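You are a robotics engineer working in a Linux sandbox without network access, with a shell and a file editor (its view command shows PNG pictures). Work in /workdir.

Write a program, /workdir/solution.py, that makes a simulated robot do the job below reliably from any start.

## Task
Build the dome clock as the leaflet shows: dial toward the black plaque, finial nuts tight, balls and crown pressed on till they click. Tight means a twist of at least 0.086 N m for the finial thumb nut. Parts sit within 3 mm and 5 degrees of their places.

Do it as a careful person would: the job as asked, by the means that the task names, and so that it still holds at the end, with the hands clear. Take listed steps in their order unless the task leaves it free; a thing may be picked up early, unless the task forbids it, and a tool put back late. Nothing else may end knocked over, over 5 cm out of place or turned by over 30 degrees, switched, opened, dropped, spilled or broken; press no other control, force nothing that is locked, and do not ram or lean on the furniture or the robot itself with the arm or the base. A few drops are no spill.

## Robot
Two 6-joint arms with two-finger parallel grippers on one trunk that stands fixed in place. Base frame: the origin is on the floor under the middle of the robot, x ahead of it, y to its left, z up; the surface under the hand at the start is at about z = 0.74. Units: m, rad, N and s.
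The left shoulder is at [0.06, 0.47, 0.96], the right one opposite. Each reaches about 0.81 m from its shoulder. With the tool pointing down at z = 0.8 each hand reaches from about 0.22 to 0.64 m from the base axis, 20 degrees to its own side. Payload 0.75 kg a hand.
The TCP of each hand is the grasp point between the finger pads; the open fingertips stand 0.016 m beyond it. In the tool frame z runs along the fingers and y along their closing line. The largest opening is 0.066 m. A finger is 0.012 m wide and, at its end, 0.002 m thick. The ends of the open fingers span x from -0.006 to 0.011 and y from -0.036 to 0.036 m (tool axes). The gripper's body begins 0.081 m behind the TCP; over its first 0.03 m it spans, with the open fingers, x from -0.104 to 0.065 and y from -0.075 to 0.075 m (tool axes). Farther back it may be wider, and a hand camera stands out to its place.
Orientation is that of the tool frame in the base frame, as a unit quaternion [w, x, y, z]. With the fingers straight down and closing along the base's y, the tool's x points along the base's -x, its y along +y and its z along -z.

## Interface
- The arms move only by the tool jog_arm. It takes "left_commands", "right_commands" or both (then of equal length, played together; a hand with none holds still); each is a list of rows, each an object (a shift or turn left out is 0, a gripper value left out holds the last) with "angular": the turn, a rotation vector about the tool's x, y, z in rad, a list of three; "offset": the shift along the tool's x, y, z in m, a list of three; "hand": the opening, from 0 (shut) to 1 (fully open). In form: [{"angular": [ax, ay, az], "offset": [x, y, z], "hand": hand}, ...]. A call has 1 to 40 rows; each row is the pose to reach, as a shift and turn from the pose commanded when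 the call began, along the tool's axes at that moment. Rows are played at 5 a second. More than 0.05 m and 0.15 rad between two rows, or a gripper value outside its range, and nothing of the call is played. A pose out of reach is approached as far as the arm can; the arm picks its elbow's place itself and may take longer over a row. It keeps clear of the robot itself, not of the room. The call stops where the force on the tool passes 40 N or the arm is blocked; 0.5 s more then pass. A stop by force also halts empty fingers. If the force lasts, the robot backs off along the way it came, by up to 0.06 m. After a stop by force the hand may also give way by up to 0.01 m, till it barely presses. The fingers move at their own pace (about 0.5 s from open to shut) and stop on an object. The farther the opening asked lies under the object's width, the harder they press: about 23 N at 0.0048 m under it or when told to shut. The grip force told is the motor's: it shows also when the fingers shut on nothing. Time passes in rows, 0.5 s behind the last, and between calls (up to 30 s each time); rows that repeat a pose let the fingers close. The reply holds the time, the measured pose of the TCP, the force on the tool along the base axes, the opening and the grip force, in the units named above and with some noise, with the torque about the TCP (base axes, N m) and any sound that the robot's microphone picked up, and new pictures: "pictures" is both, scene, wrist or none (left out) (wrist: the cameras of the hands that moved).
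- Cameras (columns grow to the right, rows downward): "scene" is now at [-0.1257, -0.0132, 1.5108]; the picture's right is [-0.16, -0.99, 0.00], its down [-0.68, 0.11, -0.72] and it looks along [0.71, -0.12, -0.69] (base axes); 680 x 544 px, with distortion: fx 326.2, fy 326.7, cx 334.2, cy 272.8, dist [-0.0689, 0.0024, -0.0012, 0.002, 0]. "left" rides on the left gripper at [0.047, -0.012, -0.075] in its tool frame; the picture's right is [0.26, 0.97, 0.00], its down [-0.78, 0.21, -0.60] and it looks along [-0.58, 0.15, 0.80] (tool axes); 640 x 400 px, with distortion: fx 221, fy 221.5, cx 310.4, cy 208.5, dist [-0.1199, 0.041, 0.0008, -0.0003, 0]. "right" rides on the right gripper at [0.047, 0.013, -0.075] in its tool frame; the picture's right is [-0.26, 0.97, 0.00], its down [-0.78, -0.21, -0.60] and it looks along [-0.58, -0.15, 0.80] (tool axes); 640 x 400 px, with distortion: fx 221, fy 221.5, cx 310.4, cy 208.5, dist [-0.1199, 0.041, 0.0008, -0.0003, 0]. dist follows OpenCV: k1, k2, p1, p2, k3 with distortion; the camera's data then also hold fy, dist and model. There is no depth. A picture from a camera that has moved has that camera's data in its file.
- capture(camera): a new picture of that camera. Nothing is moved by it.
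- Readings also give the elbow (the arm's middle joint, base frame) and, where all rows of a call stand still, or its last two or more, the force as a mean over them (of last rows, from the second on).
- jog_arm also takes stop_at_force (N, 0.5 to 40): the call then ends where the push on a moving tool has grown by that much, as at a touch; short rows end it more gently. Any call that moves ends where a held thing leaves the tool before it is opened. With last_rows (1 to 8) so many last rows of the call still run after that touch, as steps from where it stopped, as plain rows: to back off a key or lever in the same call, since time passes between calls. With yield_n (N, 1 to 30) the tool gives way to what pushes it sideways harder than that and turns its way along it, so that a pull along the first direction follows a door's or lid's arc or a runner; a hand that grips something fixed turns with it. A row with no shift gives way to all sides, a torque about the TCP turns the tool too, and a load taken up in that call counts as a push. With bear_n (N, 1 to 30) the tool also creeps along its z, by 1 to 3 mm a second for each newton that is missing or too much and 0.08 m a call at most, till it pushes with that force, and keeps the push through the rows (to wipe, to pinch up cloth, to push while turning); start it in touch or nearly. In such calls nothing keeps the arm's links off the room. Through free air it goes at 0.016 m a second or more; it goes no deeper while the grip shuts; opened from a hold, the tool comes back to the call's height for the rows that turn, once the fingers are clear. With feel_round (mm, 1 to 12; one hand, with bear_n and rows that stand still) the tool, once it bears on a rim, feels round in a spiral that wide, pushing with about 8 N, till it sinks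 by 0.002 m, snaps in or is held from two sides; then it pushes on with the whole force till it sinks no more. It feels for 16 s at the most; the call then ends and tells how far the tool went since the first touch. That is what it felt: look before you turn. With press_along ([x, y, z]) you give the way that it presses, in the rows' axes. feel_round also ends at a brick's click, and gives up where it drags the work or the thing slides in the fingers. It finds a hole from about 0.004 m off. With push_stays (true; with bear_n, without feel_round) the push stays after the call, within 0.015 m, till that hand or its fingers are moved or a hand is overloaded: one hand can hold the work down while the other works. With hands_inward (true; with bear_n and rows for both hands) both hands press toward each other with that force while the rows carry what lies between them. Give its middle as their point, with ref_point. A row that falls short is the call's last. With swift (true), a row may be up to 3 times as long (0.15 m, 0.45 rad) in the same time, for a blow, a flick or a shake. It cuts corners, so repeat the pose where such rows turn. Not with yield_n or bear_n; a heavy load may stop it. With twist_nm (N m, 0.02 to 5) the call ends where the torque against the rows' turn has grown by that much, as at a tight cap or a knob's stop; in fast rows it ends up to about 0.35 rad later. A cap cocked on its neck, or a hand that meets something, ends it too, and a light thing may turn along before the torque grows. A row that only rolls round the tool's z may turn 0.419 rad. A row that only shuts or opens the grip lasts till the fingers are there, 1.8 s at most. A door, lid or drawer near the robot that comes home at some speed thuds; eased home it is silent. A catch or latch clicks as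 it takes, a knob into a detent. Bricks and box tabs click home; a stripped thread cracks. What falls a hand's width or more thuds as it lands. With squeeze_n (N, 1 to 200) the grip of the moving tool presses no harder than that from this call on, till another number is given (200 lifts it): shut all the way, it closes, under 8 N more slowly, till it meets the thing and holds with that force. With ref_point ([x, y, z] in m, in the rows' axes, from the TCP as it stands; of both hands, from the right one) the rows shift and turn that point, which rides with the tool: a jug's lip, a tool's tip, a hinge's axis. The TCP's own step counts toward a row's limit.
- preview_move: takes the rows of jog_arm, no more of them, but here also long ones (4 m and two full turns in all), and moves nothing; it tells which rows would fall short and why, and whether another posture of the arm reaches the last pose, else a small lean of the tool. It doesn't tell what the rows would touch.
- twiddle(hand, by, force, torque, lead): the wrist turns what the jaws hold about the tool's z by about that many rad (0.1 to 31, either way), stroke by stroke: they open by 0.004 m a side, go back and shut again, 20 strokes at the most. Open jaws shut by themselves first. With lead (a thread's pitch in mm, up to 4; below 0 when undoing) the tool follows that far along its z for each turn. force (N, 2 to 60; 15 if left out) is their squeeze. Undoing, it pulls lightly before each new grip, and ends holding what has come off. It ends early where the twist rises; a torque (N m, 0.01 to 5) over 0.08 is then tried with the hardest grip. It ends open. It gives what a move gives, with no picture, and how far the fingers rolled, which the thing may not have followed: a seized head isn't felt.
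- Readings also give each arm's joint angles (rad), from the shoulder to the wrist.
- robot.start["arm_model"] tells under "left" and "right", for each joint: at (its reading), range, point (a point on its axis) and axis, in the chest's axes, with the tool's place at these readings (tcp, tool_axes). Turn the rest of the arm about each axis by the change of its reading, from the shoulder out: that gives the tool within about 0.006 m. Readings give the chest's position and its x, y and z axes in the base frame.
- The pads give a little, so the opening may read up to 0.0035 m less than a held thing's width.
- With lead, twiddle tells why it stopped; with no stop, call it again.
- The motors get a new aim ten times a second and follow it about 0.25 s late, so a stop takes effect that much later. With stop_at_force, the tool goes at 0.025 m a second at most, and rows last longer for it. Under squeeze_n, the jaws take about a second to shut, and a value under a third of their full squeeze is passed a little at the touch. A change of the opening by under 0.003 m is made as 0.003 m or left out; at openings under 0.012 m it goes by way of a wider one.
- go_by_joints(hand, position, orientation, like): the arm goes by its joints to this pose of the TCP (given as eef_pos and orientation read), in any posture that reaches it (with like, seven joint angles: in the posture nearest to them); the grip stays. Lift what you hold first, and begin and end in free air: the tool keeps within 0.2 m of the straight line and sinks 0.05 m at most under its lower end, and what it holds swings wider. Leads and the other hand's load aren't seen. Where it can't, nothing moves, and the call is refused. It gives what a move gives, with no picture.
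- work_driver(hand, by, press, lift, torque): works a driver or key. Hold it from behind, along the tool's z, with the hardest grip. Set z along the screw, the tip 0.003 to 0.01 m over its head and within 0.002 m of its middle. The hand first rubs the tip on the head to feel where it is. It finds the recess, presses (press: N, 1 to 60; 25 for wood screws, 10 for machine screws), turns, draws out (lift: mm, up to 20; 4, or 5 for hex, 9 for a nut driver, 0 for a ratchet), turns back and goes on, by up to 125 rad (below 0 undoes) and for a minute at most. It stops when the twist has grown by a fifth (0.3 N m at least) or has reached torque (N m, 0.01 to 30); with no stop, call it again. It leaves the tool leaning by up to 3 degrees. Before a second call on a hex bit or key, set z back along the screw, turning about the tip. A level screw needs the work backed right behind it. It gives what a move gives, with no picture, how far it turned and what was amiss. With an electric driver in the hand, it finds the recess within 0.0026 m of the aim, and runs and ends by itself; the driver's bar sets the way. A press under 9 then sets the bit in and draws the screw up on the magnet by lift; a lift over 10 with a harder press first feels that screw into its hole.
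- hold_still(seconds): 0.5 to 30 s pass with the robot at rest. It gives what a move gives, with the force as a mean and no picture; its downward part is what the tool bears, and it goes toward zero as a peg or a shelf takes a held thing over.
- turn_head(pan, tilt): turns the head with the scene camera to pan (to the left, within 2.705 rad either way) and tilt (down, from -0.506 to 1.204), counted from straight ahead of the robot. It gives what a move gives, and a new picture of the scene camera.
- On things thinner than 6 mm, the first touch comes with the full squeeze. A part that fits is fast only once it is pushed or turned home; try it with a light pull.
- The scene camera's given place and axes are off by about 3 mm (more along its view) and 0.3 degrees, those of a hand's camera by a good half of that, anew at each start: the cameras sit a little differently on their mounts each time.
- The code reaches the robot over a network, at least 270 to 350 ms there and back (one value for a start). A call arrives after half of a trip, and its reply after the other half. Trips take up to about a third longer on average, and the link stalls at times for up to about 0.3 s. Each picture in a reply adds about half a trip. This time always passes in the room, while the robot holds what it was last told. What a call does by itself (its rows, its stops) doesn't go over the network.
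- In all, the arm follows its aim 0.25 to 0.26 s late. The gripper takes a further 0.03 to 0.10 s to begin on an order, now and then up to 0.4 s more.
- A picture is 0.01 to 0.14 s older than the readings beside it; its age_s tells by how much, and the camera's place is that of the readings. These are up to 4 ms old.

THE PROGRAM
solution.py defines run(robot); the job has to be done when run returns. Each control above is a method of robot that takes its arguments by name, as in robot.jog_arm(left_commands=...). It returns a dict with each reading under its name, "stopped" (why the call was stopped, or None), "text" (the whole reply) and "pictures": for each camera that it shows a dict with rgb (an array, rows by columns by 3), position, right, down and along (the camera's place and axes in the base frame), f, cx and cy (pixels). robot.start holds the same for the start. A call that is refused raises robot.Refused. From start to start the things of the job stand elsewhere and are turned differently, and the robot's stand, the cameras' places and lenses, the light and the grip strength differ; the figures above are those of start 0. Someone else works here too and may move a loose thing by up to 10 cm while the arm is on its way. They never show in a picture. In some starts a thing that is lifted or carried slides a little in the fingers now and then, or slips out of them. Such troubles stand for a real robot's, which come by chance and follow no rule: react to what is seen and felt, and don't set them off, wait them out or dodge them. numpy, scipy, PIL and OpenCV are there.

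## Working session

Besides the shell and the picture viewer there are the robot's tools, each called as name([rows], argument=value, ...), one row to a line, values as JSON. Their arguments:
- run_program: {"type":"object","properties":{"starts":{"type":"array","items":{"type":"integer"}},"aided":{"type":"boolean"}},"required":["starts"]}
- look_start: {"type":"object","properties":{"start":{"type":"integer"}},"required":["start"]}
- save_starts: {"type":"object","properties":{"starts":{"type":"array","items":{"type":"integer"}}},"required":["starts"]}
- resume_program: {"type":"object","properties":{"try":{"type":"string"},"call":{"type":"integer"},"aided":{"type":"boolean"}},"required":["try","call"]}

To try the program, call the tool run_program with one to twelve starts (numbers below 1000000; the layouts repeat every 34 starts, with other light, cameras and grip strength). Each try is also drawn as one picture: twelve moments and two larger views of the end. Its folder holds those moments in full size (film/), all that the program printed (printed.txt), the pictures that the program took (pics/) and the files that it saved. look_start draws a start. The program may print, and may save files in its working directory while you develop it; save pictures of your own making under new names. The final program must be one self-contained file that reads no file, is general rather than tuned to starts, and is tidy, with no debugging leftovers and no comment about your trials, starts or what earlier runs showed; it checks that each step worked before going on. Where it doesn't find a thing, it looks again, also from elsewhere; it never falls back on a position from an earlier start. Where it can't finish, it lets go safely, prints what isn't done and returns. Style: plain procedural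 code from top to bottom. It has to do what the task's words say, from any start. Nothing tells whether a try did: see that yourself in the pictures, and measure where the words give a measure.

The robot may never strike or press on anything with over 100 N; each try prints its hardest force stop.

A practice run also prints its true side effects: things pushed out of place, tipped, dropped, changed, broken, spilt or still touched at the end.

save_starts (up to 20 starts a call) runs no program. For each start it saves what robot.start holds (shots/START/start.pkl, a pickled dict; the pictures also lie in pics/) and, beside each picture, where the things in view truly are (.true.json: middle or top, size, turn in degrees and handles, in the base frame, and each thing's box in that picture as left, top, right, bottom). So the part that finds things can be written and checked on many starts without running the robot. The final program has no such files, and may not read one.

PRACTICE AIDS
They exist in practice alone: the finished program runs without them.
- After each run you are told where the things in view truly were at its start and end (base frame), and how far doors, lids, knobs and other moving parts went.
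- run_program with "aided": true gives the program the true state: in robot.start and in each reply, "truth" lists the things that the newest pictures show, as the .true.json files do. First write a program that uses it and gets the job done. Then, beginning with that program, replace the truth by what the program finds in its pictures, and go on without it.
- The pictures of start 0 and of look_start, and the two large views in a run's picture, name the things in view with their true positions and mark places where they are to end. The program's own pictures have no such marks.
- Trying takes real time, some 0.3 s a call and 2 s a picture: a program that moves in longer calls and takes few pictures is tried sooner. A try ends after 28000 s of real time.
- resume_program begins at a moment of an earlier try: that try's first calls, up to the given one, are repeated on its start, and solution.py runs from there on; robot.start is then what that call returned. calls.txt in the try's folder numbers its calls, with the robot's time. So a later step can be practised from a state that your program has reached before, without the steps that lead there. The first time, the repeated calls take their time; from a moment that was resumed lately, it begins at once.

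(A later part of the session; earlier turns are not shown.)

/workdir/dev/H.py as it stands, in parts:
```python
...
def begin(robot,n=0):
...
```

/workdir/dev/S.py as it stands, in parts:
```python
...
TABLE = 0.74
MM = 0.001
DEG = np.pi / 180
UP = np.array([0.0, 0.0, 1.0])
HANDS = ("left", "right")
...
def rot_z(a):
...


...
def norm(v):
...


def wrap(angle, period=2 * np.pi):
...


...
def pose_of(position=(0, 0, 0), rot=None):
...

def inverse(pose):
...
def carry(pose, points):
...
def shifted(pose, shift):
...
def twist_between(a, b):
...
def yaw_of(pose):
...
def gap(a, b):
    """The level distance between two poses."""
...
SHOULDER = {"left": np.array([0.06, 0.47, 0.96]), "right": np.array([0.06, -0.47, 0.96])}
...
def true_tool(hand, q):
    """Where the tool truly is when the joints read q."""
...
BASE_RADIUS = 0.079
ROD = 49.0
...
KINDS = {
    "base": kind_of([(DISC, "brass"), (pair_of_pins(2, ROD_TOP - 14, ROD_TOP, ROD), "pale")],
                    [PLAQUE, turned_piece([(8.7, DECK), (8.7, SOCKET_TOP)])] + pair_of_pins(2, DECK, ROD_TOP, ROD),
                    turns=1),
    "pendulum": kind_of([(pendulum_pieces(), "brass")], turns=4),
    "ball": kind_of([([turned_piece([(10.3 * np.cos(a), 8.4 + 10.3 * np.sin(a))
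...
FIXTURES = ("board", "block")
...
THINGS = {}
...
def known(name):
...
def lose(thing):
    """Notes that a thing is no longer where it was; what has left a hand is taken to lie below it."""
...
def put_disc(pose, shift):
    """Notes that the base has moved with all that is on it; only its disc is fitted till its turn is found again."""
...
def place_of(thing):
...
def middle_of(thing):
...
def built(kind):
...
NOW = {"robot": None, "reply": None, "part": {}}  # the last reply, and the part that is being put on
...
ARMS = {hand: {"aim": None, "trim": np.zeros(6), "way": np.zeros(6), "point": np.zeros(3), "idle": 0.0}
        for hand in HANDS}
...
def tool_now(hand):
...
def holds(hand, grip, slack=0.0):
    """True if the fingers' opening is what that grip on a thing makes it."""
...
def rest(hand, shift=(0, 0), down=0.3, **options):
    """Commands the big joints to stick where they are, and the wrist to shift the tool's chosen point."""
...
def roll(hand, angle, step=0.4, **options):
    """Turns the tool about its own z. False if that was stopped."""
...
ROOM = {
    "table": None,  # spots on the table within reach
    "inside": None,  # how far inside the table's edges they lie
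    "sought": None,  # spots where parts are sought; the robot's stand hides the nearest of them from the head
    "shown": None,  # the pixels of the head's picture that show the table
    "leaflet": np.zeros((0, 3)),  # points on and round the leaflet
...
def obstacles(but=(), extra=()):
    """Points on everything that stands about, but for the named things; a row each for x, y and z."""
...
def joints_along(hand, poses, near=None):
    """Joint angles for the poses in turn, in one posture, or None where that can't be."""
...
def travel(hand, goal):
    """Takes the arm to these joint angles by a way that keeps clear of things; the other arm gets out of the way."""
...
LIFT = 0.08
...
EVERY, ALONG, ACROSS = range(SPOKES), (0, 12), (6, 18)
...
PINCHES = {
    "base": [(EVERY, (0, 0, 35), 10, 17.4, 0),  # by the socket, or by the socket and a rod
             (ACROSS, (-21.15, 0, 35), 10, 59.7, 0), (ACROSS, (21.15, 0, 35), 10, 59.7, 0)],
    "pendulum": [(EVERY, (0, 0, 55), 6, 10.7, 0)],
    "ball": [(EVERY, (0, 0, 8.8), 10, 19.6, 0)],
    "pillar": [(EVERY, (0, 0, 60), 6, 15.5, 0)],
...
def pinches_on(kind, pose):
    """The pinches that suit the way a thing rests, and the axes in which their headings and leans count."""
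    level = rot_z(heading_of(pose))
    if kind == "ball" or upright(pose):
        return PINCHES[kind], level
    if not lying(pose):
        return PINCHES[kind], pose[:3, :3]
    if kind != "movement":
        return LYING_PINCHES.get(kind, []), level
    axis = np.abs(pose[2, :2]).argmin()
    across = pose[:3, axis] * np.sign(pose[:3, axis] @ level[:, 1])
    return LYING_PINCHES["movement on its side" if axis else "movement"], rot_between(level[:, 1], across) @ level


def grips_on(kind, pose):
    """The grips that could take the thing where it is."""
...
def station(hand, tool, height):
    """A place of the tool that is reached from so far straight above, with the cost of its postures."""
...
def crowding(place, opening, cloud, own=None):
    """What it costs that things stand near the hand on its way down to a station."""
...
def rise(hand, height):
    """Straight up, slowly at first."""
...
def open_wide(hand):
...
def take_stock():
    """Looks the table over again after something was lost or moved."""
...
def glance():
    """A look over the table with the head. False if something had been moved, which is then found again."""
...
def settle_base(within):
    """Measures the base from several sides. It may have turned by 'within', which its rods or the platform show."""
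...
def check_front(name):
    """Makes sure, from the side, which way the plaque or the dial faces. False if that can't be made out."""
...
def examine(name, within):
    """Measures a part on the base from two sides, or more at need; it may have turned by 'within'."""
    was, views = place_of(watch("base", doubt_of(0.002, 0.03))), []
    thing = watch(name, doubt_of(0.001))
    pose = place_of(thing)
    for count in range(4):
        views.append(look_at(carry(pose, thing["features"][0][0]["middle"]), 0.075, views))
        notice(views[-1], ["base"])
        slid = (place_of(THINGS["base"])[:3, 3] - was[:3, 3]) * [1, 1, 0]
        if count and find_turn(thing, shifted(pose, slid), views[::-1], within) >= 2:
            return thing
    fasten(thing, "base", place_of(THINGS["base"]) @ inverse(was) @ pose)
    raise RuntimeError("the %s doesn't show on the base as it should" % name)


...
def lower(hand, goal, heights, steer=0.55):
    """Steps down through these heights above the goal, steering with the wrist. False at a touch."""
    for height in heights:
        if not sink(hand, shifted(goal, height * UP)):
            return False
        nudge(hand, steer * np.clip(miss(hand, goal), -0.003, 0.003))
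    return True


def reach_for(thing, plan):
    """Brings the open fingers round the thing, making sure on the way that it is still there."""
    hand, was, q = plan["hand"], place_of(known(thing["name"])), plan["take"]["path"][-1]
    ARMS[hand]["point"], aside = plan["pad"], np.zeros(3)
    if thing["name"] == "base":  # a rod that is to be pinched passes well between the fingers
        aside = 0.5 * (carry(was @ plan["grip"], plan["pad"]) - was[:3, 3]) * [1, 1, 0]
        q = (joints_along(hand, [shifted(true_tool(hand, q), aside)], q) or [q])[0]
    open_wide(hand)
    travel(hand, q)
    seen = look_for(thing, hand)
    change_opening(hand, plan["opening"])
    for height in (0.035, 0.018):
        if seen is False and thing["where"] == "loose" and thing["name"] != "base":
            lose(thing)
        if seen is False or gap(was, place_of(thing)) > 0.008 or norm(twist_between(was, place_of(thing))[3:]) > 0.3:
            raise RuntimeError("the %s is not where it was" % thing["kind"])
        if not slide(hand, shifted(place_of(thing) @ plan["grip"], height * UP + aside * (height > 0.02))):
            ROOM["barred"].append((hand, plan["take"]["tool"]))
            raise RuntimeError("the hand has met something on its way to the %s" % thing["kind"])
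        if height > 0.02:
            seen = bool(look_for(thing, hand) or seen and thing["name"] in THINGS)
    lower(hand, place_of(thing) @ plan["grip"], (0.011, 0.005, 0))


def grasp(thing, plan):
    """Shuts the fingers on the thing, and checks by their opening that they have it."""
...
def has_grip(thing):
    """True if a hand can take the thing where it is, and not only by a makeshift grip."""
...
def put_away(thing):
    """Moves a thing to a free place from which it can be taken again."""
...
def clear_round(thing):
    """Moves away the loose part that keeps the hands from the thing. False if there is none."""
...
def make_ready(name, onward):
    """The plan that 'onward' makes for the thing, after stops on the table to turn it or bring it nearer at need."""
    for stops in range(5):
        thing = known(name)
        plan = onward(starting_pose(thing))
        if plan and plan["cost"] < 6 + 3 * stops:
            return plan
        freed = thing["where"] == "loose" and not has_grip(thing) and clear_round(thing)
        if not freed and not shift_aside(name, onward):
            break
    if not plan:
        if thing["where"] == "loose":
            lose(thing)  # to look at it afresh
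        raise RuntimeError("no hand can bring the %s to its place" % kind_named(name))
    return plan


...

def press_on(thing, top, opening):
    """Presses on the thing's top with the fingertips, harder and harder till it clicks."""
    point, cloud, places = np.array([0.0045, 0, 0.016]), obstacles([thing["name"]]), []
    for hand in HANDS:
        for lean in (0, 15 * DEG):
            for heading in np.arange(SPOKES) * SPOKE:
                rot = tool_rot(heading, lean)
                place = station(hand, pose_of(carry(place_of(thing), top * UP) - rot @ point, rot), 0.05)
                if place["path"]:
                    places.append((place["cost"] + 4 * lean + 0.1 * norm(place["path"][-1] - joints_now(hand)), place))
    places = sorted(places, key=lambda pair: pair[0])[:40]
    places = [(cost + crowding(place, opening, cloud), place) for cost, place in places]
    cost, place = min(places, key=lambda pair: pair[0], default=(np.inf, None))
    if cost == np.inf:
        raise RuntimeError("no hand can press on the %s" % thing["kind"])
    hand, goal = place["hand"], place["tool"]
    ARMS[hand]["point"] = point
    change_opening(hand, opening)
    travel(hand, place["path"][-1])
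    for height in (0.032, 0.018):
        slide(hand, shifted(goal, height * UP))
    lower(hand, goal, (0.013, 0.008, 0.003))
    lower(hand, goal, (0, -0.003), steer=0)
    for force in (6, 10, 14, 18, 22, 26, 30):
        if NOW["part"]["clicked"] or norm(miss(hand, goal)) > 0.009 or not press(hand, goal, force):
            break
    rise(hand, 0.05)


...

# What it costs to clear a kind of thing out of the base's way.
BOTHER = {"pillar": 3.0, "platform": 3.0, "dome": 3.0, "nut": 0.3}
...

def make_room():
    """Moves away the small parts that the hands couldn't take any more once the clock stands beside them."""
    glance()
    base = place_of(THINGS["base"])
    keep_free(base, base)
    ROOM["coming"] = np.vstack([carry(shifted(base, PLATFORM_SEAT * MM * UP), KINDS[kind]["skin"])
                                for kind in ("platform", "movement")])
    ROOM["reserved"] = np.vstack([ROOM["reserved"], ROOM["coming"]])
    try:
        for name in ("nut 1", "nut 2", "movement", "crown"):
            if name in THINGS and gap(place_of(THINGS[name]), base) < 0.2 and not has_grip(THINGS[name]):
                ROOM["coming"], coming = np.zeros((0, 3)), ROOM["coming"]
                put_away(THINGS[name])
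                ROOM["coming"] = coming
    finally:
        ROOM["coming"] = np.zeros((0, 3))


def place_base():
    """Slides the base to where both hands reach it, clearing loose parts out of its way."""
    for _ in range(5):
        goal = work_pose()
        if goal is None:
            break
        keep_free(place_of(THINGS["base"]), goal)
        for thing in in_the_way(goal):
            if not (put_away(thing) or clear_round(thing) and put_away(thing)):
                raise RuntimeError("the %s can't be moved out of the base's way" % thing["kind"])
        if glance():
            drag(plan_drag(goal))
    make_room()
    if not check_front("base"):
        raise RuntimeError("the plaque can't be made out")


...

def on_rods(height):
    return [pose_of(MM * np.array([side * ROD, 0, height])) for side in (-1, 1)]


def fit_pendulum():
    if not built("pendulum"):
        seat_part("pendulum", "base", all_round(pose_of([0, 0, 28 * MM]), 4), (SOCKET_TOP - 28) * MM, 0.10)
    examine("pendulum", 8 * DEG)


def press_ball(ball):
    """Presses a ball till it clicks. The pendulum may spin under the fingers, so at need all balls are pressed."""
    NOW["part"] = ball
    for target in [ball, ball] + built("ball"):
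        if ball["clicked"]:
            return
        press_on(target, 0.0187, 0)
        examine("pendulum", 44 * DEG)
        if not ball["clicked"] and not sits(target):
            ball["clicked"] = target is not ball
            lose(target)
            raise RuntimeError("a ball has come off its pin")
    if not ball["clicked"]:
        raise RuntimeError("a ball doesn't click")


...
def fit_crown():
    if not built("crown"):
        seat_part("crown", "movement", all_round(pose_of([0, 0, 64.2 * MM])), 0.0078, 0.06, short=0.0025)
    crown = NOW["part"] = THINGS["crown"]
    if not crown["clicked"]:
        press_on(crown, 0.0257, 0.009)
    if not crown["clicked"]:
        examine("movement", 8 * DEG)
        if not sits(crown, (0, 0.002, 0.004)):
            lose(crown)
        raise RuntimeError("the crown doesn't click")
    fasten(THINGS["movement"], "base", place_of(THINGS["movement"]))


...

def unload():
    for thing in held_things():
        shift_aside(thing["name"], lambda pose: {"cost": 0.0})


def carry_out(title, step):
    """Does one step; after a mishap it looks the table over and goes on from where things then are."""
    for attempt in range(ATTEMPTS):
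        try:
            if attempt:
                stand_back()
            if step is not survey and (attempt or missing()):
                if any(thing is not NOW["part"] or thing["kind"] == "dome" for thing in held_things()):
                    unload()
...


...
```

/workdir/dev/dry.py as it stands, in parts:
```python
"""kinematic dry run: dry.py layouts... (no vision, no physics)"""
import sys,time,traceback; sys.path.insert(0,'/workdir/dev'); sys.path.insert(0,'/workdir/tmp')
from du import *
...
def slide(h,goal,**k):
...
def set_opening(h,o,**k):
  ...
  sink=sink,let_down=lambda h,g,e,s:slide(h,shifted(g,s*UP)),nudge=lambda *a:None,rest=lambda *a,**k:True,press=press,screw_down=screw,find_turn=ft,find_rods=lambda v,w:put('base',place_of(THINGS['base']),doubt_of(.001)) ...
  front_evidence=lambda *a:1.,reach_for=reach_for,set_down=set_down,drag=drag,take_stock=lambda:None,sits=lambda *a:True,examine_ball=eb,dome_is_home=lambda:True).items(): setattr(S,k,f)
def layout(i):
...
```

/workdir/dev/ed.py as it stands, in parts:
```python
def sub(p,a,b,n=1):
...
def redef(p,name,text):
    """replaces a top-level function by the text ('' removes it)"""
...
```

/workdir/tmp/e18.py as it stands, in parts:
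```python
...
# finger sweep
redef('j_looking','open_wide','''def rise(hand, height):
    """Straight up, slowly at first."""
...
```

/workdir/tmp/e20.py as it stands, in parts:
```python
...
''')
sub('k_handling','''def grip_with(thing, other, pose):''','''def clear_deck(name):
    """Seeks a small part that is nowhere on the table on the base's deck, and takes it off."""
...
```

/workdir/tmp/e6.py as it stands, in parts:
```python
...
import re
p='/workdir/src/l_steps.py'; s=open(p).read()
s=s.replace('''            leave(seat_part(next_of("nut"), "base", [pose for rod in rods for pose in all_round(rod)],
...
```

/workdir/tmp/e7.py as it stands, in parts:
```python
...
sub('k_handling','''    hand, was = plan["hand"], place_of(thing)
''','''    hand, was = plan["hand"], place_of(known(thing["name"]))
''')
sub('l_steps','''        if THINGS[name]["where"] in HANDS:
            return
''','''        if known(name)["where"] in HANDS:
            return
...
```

View /workdir/tmp/v.png

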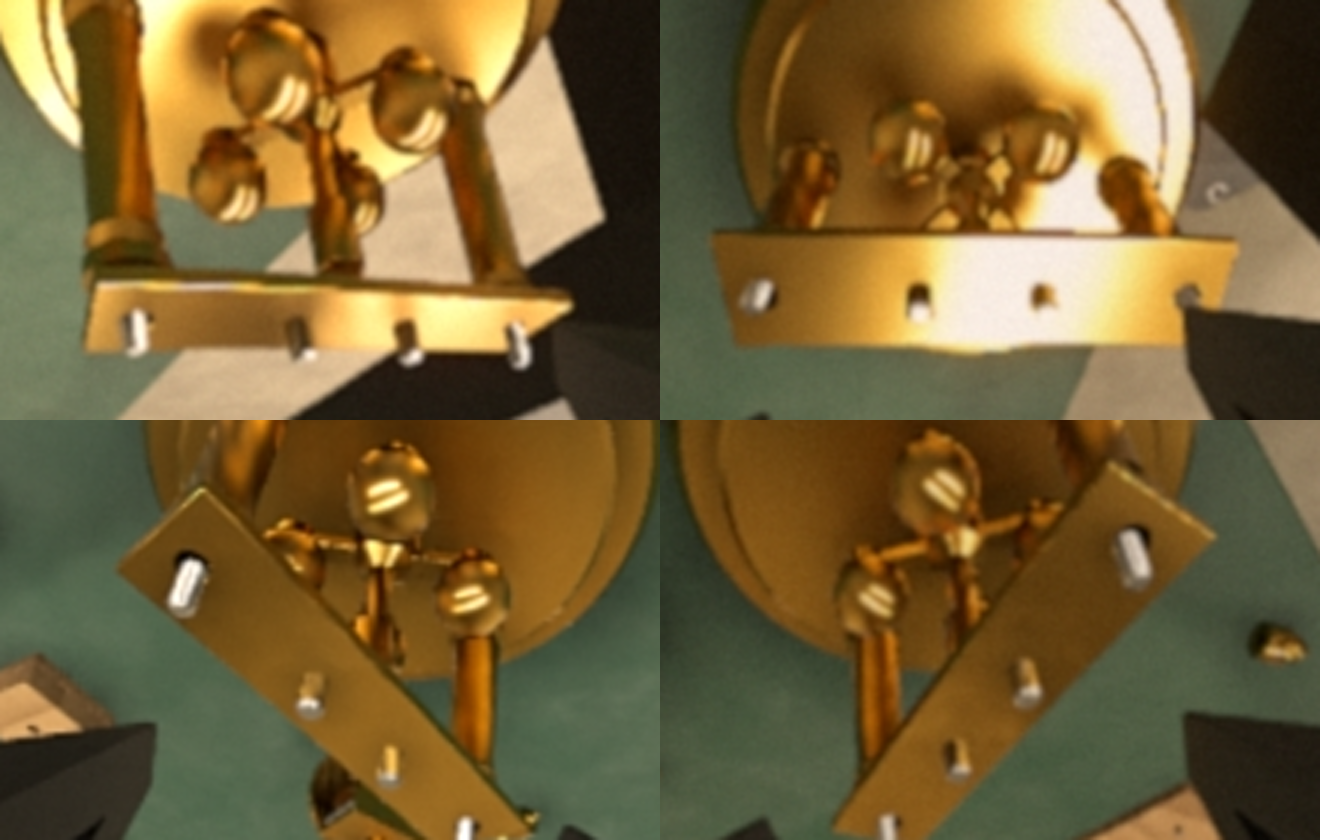

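```bash
cd /workdir/dev; cat > ../tmp/e1.py <<'EOF'
import sys; sys.path.insert(0,'/workdir/dev')
from ed import *
p='/workdir/src/l_steps.py'; s=open(p).read()
a=s.index('# What it costs to clear a kind of thing'); b=s.index('def make_room():')
s=s[:a]+'''# What it costs to clear a kind of thing out of the base's way, and to drag the base once.
BOTHER, DRAG = {"pillar": 3.0, "platform": 3.0, "dome": 3.0, "nut": 0.3}, 1.2
PIVOT = 0.053  # pulled sideways by a rod, the base turns about a point so far beyond its middle


def on_rods(height):
    return [pose_of(MM * np.array([side * ROD, 0, height])) for side in (-1, 1)]


def swept(start, end, count):
    """Poses of the base on its way, which is straight or an arc round a fixed point."""
    turn, shift, poses = wrap(yaw_of(end) - yaw_of(start)), end[:3, 3] - start[:3, 3], []
    for share in np.linspace(0, 1, count + 1):
        chord = share * np.sinc(share * turn / (2 * np.pi)) / np.sinc(turn / (2 * np.pi))
        poses.append(pose_of(start[:3, 3] + chord * rot_z((share - 1) * turn / 2) @ shift,
                             rot_z(share * turn) @ start[:3, :3]))
    return poses


def rooms_along(route, points):
    """How near the base's rim comes to each of the points as it goes from pose to pose."""
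    track = [route[0][:2, 3]] + [pose[:2, 3] for leg in zip(route, route[1:]) for pose in swept(*leg, 2)[1:]]
    least = np.linalg.norm(points - track[0], axis=1)
    for start, end in zip(track, track[1:]):
        share = np.clip((points - start) @ (end - start) / max(norm(end - start) ** 2, 1e-9), 0, 1)
        least = np.minimum(least, np.linalg.norm(points - start - share[:, None] * (end - start), axis=1))
    return least - BASE_RADIUS


def footprints():
    """The loose things other than the base, points round each of them, and where each one's points begin."""
    things = [thing for thing in THINGS.values() if thing["where"] == "loose" and thing["name"] != "base"]
    rings = []
    for thing in things:
        points = carry(place_of(thing), KINDS[thing["kind"]]["hull"]["corners"])[:, :2]
        corners = points[ConvexHull(points).vertices]
        rings.append(np.vstack([np.linspace(a, b, int(norm(b - a) / 0.015) + 1, endpoint=False)
                                for a, b in zip(corners, np.roll(corners, 1, 0))]))
    return things, np.vstack(rings), np.cumsum([0] + [len(ring) for ring in rings[:-1]])


def in_the_way(route, things, points, firsts):
    """The things that the base would brush past on this route, end up beside, or hem in against the robot."""
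    rooms = [np.minimum.reduceat(rooms_along(part, points), firsts) for part in (route[:1], route, route[-1:])]
    found = []
    for thing, first, least, last in zip(things, *rooms):
        hemmed = last < 0.02 or place_of(thing)[0, 3] < 0.24 and gap(place_of(thing), route[-1]) < 0.19
        if least < min(0.014, first - 0.002) or hemmed and thing["kind"] not in FIXTURES:
            found.append(thing)
    return found


def awkwardness(poses):
    """How hard the clock is to build at each pose: each rod has to be near one shoulder, and the middle near both."""
    points = np.array([(poses @ place)[:, :2, 3] for place in [np.eye(4)] + on_rods(0)])
    spans = np.array([np.linalg.norm(points - SHOULDER[hand][:2], axis=2) for hand in HANDS])
    middle, rods = spans[:, 0].max(0), spans[:, 1:].min(0).max(0)
    tall = [middle_of(THINGS["dome"])[None]] if "dome" in THINGS else []
    room = KDTree(np.vstack(tall + [ROOM["leaflet"], [[9, 9, 9]]])[:, :2]).query(points[0])[0]
    excess = [(rods - 0.49) / 0.035, (rods - 0.545) / 0.008, (middle - 0.54) / 0.035, (0.26 - room) / 0.06]
    return (np.maximum(excess, 0) ** 2).sum(0)


def routes_from(here):
    """Ways to move the base, as its poses from drag to drag: it turns by a rod, and slides by its empty socket."""
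    spots = ROOM["table"][ROOM["inside"] > BASE_RADIUS + 0.012]
    turns = [pose_of([x, 0, 0], rot_z(angle * DEG)) @ pose_of([-x, 0, 0])
             for x in (-PIVOT, PIVOT) for angle in range(-90, 91, 15) if angle]
    routes = [[here, here @ turn] for turn in turns]
    for spot in () if built("pendulum") else spots[(spots[:, 0] < 0.47) & (np.abs(spots[:, 1]) < 0.1)]:
        slid = pose_of([*spot, TABLE], here[:3, :3])
        routes += [[here, slid]] + [[here, slid, slid @ turn] for turn in turns]
        routes += [route + [pose_of(slid[:3, 3], route[1][:3, :3])] for route in routes[:len(turns)]]
    off = KDTree(spots).query([[route[1][:2, 3], route[-1][:2, 3]] for route in routes])[0].max(1)
    return [route for route, distance in zip(routes, off) if distance < 0.0075]


def best_route(bother, refused):
    """The best route for the base, counting the trouble of clearing it; it has no drag if the base had best stay."""
    here, prints = place_of(THINGS["base"]), footprints()

    def trouble(route):
        things = in_the_way(route, *prints)
        for thing in (thing for thing in things if thing["name"] not in bother):
            bother[thing["name"]] = BOTHER.get(thing["kind"], 1.0) + 12 * (not has_grip(thing))
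        return sum(bother[thing["name"]] for thing in things)

    routes = [[here]] + routes_from(here)
    costs = awkwardness(np.array([route[-1] for route in routes]))
    costs += [DRAG * (len(route) - 1) + 0.4 * abs(wrap(yaw_of(route[-1]) - yaw_of(here))) for route in routes]
    best = (costs[0] + min(trouble([here]), 30), [here])
    for k in np.argsort(costs[1:]) + 1:
        if costs[k] >= best[0]:
            break
        if all(norm(twist_between(routes[k][1], pose) * [1, 1, 0, 0, 0, 0.1]) > 0.03 for pose in refused):
            best = min(best, (costs[k] + trouble(routes[k]), routes[k]), key=lambda option: option[0])
    return best[1]


def plan_drag(goal):
    """A grip with which one hand can take the base to the goal: on its socket, or on the rod that goes farther."""
    here, pinch, best = place_of(THINGS["base"]), np.eye(4), {"cost": np.inf}
    if abs(wrap(yaw_of(goal) - yaw_of(here))) > 0.1:
        pinch = max(on_rods(0), key=lambda rod: gap(here @ rod, goal @ rod))
    clock = [thing for thing in THINGS.values() if thing["name"] == "base" or thing["where"] in ("built", "watched")]
    own = np.vstack([carry(place_of(thing), KINDS[thing["kind"]]["skin"]) for thing in clock])
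    beside = own[(own[:, 2] > TABLE + 0.045) & (np.linalg.norm(own[:, :2] - (here @ pinch)[:2, 3], axis=1) > 0.02)]
    cloud = obstacles([thing["name"] for thing in clock])
    around = np.hstack([cloud, beside.T])
    for hand, grip in product(HANDS, grips_on("base", here)):
        if gap(grip["grip"] @ pose_of(grip["pad"]), pinch) > 0.01:
            continue
        hold, way = station(hand, here @ grip["grip"], LIFT), [pose @ grip["grip"] for pose in swept(here, goal, 6)]
        cost = hold["cost"]
        path = cost < best["cost"] and joints_along(hand, way + [shifted(way[-1], LIFT * UP)], hold["path"][0])
        if path and cost + max(map(strain, path)) < best["cost"]:
            cost += max(map(strain, path)) + crowding(hold, grip["opening"], around, own.T)
            if cost < best["cost"]:
                cost += crowding({"hand": hand, "path": path, "crowding": None}, grip["opening"], cloud)
            if cost < best["cost"]:
                best = dict(grip, cost=cost, hand=hand, take=hold, goal=goal)
    return best if best["cost"] < np.inf else None


def drag(plan):
    base, hand = THINGS["base"], plan["hand"]
    grasp(base, plan)
    start, grip = place_of(base), inverse(place_of(base)) @ tool_now(hand)
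    count = 1 + int(max(gap(start, plan["goal"]) / 0.04, abs(twist_between(start, plan["goal"])[5]) / 0.25))
    for number, stop in enumerate(swept(start, plan["goal"], count)[1:] + [plan["goal"]]):
        if not slide(hand, shifted(stop @ grip, 0.001 * UP), pace=0.01) or not holds(hand, plan):
            break
        pose = tool_now(hand) @ inverse(grip)
        put_disc(pose_of([*pose[:2, 3], TABLE], rot_z(yaw_of(pose))), 0.004 if number == count else 0.015)
    ARMS[hand]["trim"][:] = 0
    rest(hand)
    set_opening(hand, plan["opening"])
    rise(hand, LIFT)
    settle_base(40 * DEG)


def keep_free(route):
    spots = ROOM["table"][rooms_along(route, ROOM["table"]) < 0.015]
    ROOM["reserved"] = np.c_[spots, np.full(len(spots), TABLE)]


def bring_within_reach():
    """Moves the base to where the hands reach all of it, clearing loose parts out of its way."""
    stuck, refused = dict.fromkeys(FIXTURES, np.inf), []
    for _ in range(12):
        route = best_route(dict(stuck), refused)
        keep_free(route)
        if len(route) == 1:
            return
        for thing in in_the_way(route, *footprints()):
            if not (put_away(thing) or clear_round(thing) and put_away(thing)):
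                stuck[thing["name"]] = np.inf
                break
        else:
            if glance():
                plan = plan_drag(route[1])
                if plan:
                    drag(plan)
                else:
                    refused.append(route[1])
    raise RuntimeError("the base can't be brought within reach")


'''+s[b:]
open(p,'w').write(s)
sub('l_steps','''    keep_free(base, base)
''','''    keep_free([base])
''')
sub('l_steps','''def on_rods(height):
    return [pose_of(MM * np.array([side * ROD, 0, height])) for side in (-1, 1)]


def fit_pendulum''','''def fit_pendulum''')
redef('l_steps','place_base','''def place_base():
    bring_within_reach()
    make_room()
    if not check_front("base"):
        raise RuntimeError("the plaque can't be made out")
''')
sub('l_steps','''    if not plan:
        raise RuntimeError("no hand can turn a nut")
''','''    if not plan:
        bring_within_reach()
        raise RuntimeError("no hand could turn a nut")
''')
sub('h_grips','''    "base": [(EVERY, (0, 0, 35), 10, 17.4, 0),  # by the socket, or by the socket and a rod
             (ACROSS, (-21.15, 0, 35), 10, 59.7, 0), (ACROSS, (21.15, 0, 35), 10, 59.7, 0)],
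''','''    "base": [(EVERY, (0, 0, 35), 10, 17.4, 0), (EVERY, (-ROD, 0, 52), 10, 4.3, 0), (EVERY, (ROD, 0, 52), 10, 4.3, 0)],
    "base with pillars": [(EVERY, (-ROD, 0, 58), 10, 13.4, 0), (EVERY, (ROD, 0, 58), 10, 13.4, 0)],
''')
sub('h_grips','''        return PINCHES[kind], level
''','''        return PINCHES["base with pillars" if kind == "base" and built("pillar") else kind], level
''')
sub('k_handling','''    hand, was, q = plan["hand"], place_of(known(thing["name"])), plan["take"]["path"][-1]
    ARMS[hand]["point"], aside = plan["pad"], np.zeros(3)
    if thing["name"] == "base":  # a rod that is to be pinched passes well between the fingers
        aside = 0.5 * (carry(was @ plan["grip"], plan["pad"]) - was[:3, 3]) * [1, 1, 0]
        q = (joints_along(hand, [shifted(true_tool(hand, q), aside)], q) or [q])[0]
    open_wide(hand)
    travel(hand, q)
''','''    hand, was = plan["hand"], place_of(known(thing["name"]))
    ARMS[hand]["point"] = plan["pad"]
    open_wide(hand)
    travel(hand, plan["take"]["path"][-1])
''')
sub('k_handling','height * UP + aside * (height > 0.02))):','height * UP)):')
# pressing
sub('k_handling','''def press_on(thing, top, opening):
    """Presses on the thing's top with the fingertips, harder and harder till it clicks."""''','''def press_on(thing, spot, opening, hardest=30):
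    """Presses on a spot of the thing (mm) with the fingertips, harder and harder till it clicks."""''')
sub('k_handling','''                place = station(hand, pose_of(carry(place_of(thing), top * UP) - rot @ point, rot), 0.05)''','''                place = station(hand, pose_of(carry(place_of(thing), MM * np.array(spot)) - rot @ point, rot), 0.05)''')
sub('k_handling','for force in (6, 10, 14, 18, 22, 26, 30):','for force in range(6, hardest + 1, 4):')
sub('l_steps','press_on(target, 0.0187, 0)','press_on(target, (0, 0, 18.7), 0)')
sub('l_steps','press_on(crown, 0.0257, 0.009)','press_on(crown, (0, 0, 25.7), 0.009)')
sub('j_looking','''within) >= 2:
            return thing
''','''within) >= 2:
            thing["doubts"] = 0
            return thing
    thing["doubts"] = thing.get("doubts", 0) + 1
''')
sub('m_run','''def carry_out(title, step):''','''def press_askew():
    """Presses down the part last put on if it didn't show as it should. If that doesn't help, it has come off."""
    for name, next_kind, spots in (("pendulum", "ball", [(0, 0, 64)]), ("platform", "nut", [(-32, 0, 3), (32, 0, 3)]),
                                   ("movement", "crown", [(-16, 0, 60.5), (16, 0, 60.5)])):
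        if built(name) and not built(next_kind) and THINGS[name].get("doubts"):
            NOW["part"] = {"clicked": False}
            if THINGS[name]["doubts"] > 3:
                lose(THINGS[name])
            for spot in spots if name in THINGS else ():
                press_on(THINGS[name], spot, 0, 6 + 4 * THINGS[name]["doubts"])


def carry_out(title, step):''')
sub('m_run','''                    unload()
                take_stock()''','''                    unload()
                press_askew()
                take_stock()''')
EOF
python ../tmp/e1.py; python -c "import du,H"; cd ..; python tmp/unused.py; awk 'length>120' dev/S.py; sed -i 's/dome_is_home=lambda:True)/dome_is_home=lambda:True)/' dev/dry.py; cat > tmp/r1.py <<'EOF'
import sys; sys.path.insert(0,'/workdir/dev')
from dry import *
for i in map(int,sys.argv[1:]):
    layout(i); EV.clear(); t0=time.time(); res=''
    try: S.bring_within_reach()
    except RuntimeError as e: res=str(e)
    b=place_of(THINGS['base']); rods=max(min(norm((b@r)[:2,3]-SHOULDER[h][:2]) for h in HANDS) for r in S.on_rods(0))
    print(i,res,'%.0fs aw %.1f rod %.3f'%(time.time()-t0,S.awkwardness(b[None])[0],rods),' '.join(e.replace('take ','').replace('  ',' ').replace('lean','').replace('0.','.') for e in EV if 'down' not in e),flush=True)
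EOF
(timeout 560 python tmp/r1.py $(seq 0 16) > tmp/o1 2>&1 & timeout 560 python tmp/r1.py $(seq 17 33) > tmp/o2 2>&1; wait); cat tmp/o1 tmp/o2 | cut -c1-260
```

```text
unused run
local unused unload pose
0  18s aw 1.8 rod 0.528 pendulum r 30 c.6 ball 2 r 15 c.2 nut 2 r 0 c.1 movement r 0 c.1 ball 1 r 15 c.3 base r 60 c1.6  drag [ .61 -.07] 2 -> [ .43 -.05] 2 base r 15 c.4  drag [ .43 -.05] 2 -> [.38 . ] 92
1  7s aw 1.6 rod 0.521 pendulum l 15 c.2 ball 2 r 15 c.5 base r 30 c.6  drag [ .5 -.05] -168 -> [.32 .04] -168
2  14s aw 2.7 rod 0.537 movement r 0 c.2 ball 3 r 15 c.5 ball 4 r 15 c.2 nut 1 r 15 c.5 base r 40 c1.1  drag [.57 .01] 131 -> [.41 .01] 131 base r 15 c.2  drag [.41 .01] 131 -> [ .39 -. ] 101
3  0s aw 0.5 rod 0.510 
4  6s aw 0.9 rod 0.517 nut 2 r 15 c1.0 base r 60 c.7  drag [ .39 -.09] 161 -> [ .31 -.03] 161
5  6s aw 1.9 rod 0.529 ball 2 r 30 c.8 nut 1 r 0 c.1 base r 40 c.6  drag [ .53 -.1 ] -90 -> [.38 . ] -90
6  10s aw 0.6 rod 0.510 nut 1 l 15 c.4 nut 2 r 15 c.4 base r 30 c.6  drag [ .49 -.03] 178 -> [ .36 -.03] 178 base r 15 c.2  drag [ .36 -.03] 178 -> [.34 .02] -122
7  17s aw 0.0 rod 0.496 movement r 0 c.1 nut 2 r 0 c.0 crown l 15 c.2 base l 40 c.6  drag [ .51 -. ] -175 -> [.48 .04] -115 base l 40 c.8  drag [.48 .04] -115 -> [.31 .01] -115
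8  14s aw 0.3 rod 0.507 movement l 0 c.1 nut 2 r 30 c2.9 base l 30 c1.0  drag [.5 .11] -41 -> [ .31 -.02] -41
9  5s aw 1.1 rod 0.519 nut 2 r 15 c.1 base l 40 c.9  drag [.47 .13] -179 -> [ .3 -.04] -179
10  6s aw 0.1 rod 0.501 pendulum r 15 c.2 base l 40 c.7  drag [.47 .12] -174 -> [.37 .06] -174 base l 15 c.2  drag [.37 .06] -174 -> [.32 . ] 96
11  16s aw 0.2 rod 0.506 movement r 15 c.4 nut 1 r 15 c.2 nut 2 r 15 c.6 base l 15 c.2  drag [.46 .15] 0 -> [.41 .1 ] -90 base l 40 c.6  drag [.41 .1 ] -90 -> [.34 . ] -90
12  1s aw 1.4 rod 0.521 base r 30 c.4  drag [.39 .03] 172 -> [ .36 -.01] 112
13  8s aw 0.1 rod 0.502 ball 4 l 15 c.3 nut 2 r 0 c.2 base l 30 c.4  drag [.54 .09] 11 -> [.49 .14] 86 base l 30 c.4  drag [.49 .14] 86 -> [.33 . ] 86
14  6s aw 0.0 rod 0.494 ball 2 l 0 c.0 nut 2 r 15 c.2 base l 40 c.8  drag [ .52 -. ] -98 -> [.31 . ] -98
15  6s aw 0.2 rod 0.499 nut 1 l 15 c.1 base r 40 c.7  drag [ .5 -.03] -91 -> [ .31 -.01] -91
16  1s aw 2.0 rod 0.530 base r 30 c.5  drag [ .42 -.04] 87 -> [.38 . ] 87
17  6s aw 1.9 rod 0.529 ball 4 r 0 c.1 nut 2 l 0 c.3 base l 50 c1.1  drag [ .55 -.01] 24 -> [ .42 -.03] 24 base l 30 c.4  drag [ .42 -.03] 24 -> [.38 . ] 84
18  13s aw 0.1 rod 0.500 nut 1 r 15 c.3 crown r 40 c1.0 base r 30 c.6  drag [ .47 -.08] -162 -> [ .35 -.04] -162 base r 15 c.2  drag [ .35 -.04] -162 -> [ .31 -. ] -102
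19  6s aw 1.9 rod 0.503 pendulum r 30 c.7 base l 30 c.6  drag [.41 .08] 6 -> [.31 .06] 6
20  10s aw 0.0 rod 0.489 pendulum l 0 c.0 movement r 15 c.3 base l 30 c1.0  drag [.53 .1 ] 77 -> [.3 .01] 77
21  1s aw 1.6 rod 0.533 base l 40 c.7  drag [.5 .12] 170 -> [ .31 -.02] 170
22  10s aw 1.9 rod 0.529 nut 2 r 0 c.2 crown l 30 c.6 base l 30 c.5  drag [.52 .08] 91 -> [.38 . ] 91
23  1s aw 0.2 rod 0.503 base r 30 c.4  drag [ .49 -.01] 167 -> [ .45 -.05] 107 base r 30 c.4  drag [ .45 -.05] 107 -> [ .33 -.01] 107
24  8s aw 2.5 rod 0.536 movement l 0 c.1 ball 4 r 15 c.6 base l 60 c1.9  drag [.59 .09] -52 -> [.41 .01] -52 base r 15 c.2  drag [.41 .01] -52 -> [ .38 -. ] -82
25  8s aw 0.6 rod 0.511 ball 1 r 15 c.2 ball 4 l 0 c.1 nut 1 r 0 c.3 base r 40 c.8  drag [ .49 -.06] -153 -> [.31 .03] -153
26  7s aw 0.1 rod 0.501 movement r 15 c.2 base l 30 c.7  drag [.57 .18] -16 -> [.52 .14] -91 base l 40 c.6  drag [.52 .14] -91 -> [.33 . ] -91
27  7s aw 0.0 rod 0.497 base l 30 c.4  drag [.35 .03] -18 -> [ .35 -.06] -18 nut 1 r 15 c2.4 base r 15 c.1  drag [ .35 -.06] -18 -> [.32 .01] 72
28  8s aw 0.1 rod 0.503 ball 1 r 0 c.0 ball 2 l 0 c.0 nut 1 r 0 c.3 base r 40 c.6  drag [ .47 -.04] -85 -> [.33 . ] -85
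29  0s aw 0.5 rod 0.513 
30  6s aw 3.4 rod 0.538 nut 1 l 30 c.8 base l 15 c.2  drag [.5 .11] -145 -> [.47 .13] -100 base l 40 c.7  drag [.47 .13] -100 -> [.39 .01] -100
31  10s aw 0.0 rod 0.486 nut 1 r 30 c2.7 crown r 15 c.3 base l 15 c1.1  drag [.52 .09] -86 -> [.3 . ] -86
32  12s aw 0.5 rod 0.494 ball 1 l 0 c.0 nut 1 l 0 c.2 crown r 0 c.2 base l 30 c.6  drag [ .49 -. ] 78 -> [.31 .01] 78
33  14s aw 0.0 rod 0.496 movement r 50 c1.9 ball 2 l 0 c.2 ball 3 r 15 c.3 base l 30 c.4  drag [.43 .04] 5 -> [ .36 -.04] 5 base r 15 c.2  drag [ .36 -.04] 5 -> [.32 .01] 80
```

```bash
cd /workdir; cat solution.py; wc -l src/*.py; ls runs | tail -5
```

```text
import sys; sys.path.insert(0,'/workdir/dev')
from H import *
@guarded
def run(robot):
    job(0,1,attempts=3)
   188 src/a_geometry.py
    85 src/b_arm.py
    99 src/c_parts.py
   250 src/d_vision.py
   254 src/e_world.py
   234 src/f_motion.py
   168 src/g_planning.py
   212 src/h_grips.py
   379 src/i_finding.py
   376 src/j_looking.py
   334 src/k_handling.py
   542 src/l_steps.py
    81 src/m_run.py
  3202 total
044_start422
044_start423
045_start413
045_start416
045_start420
```

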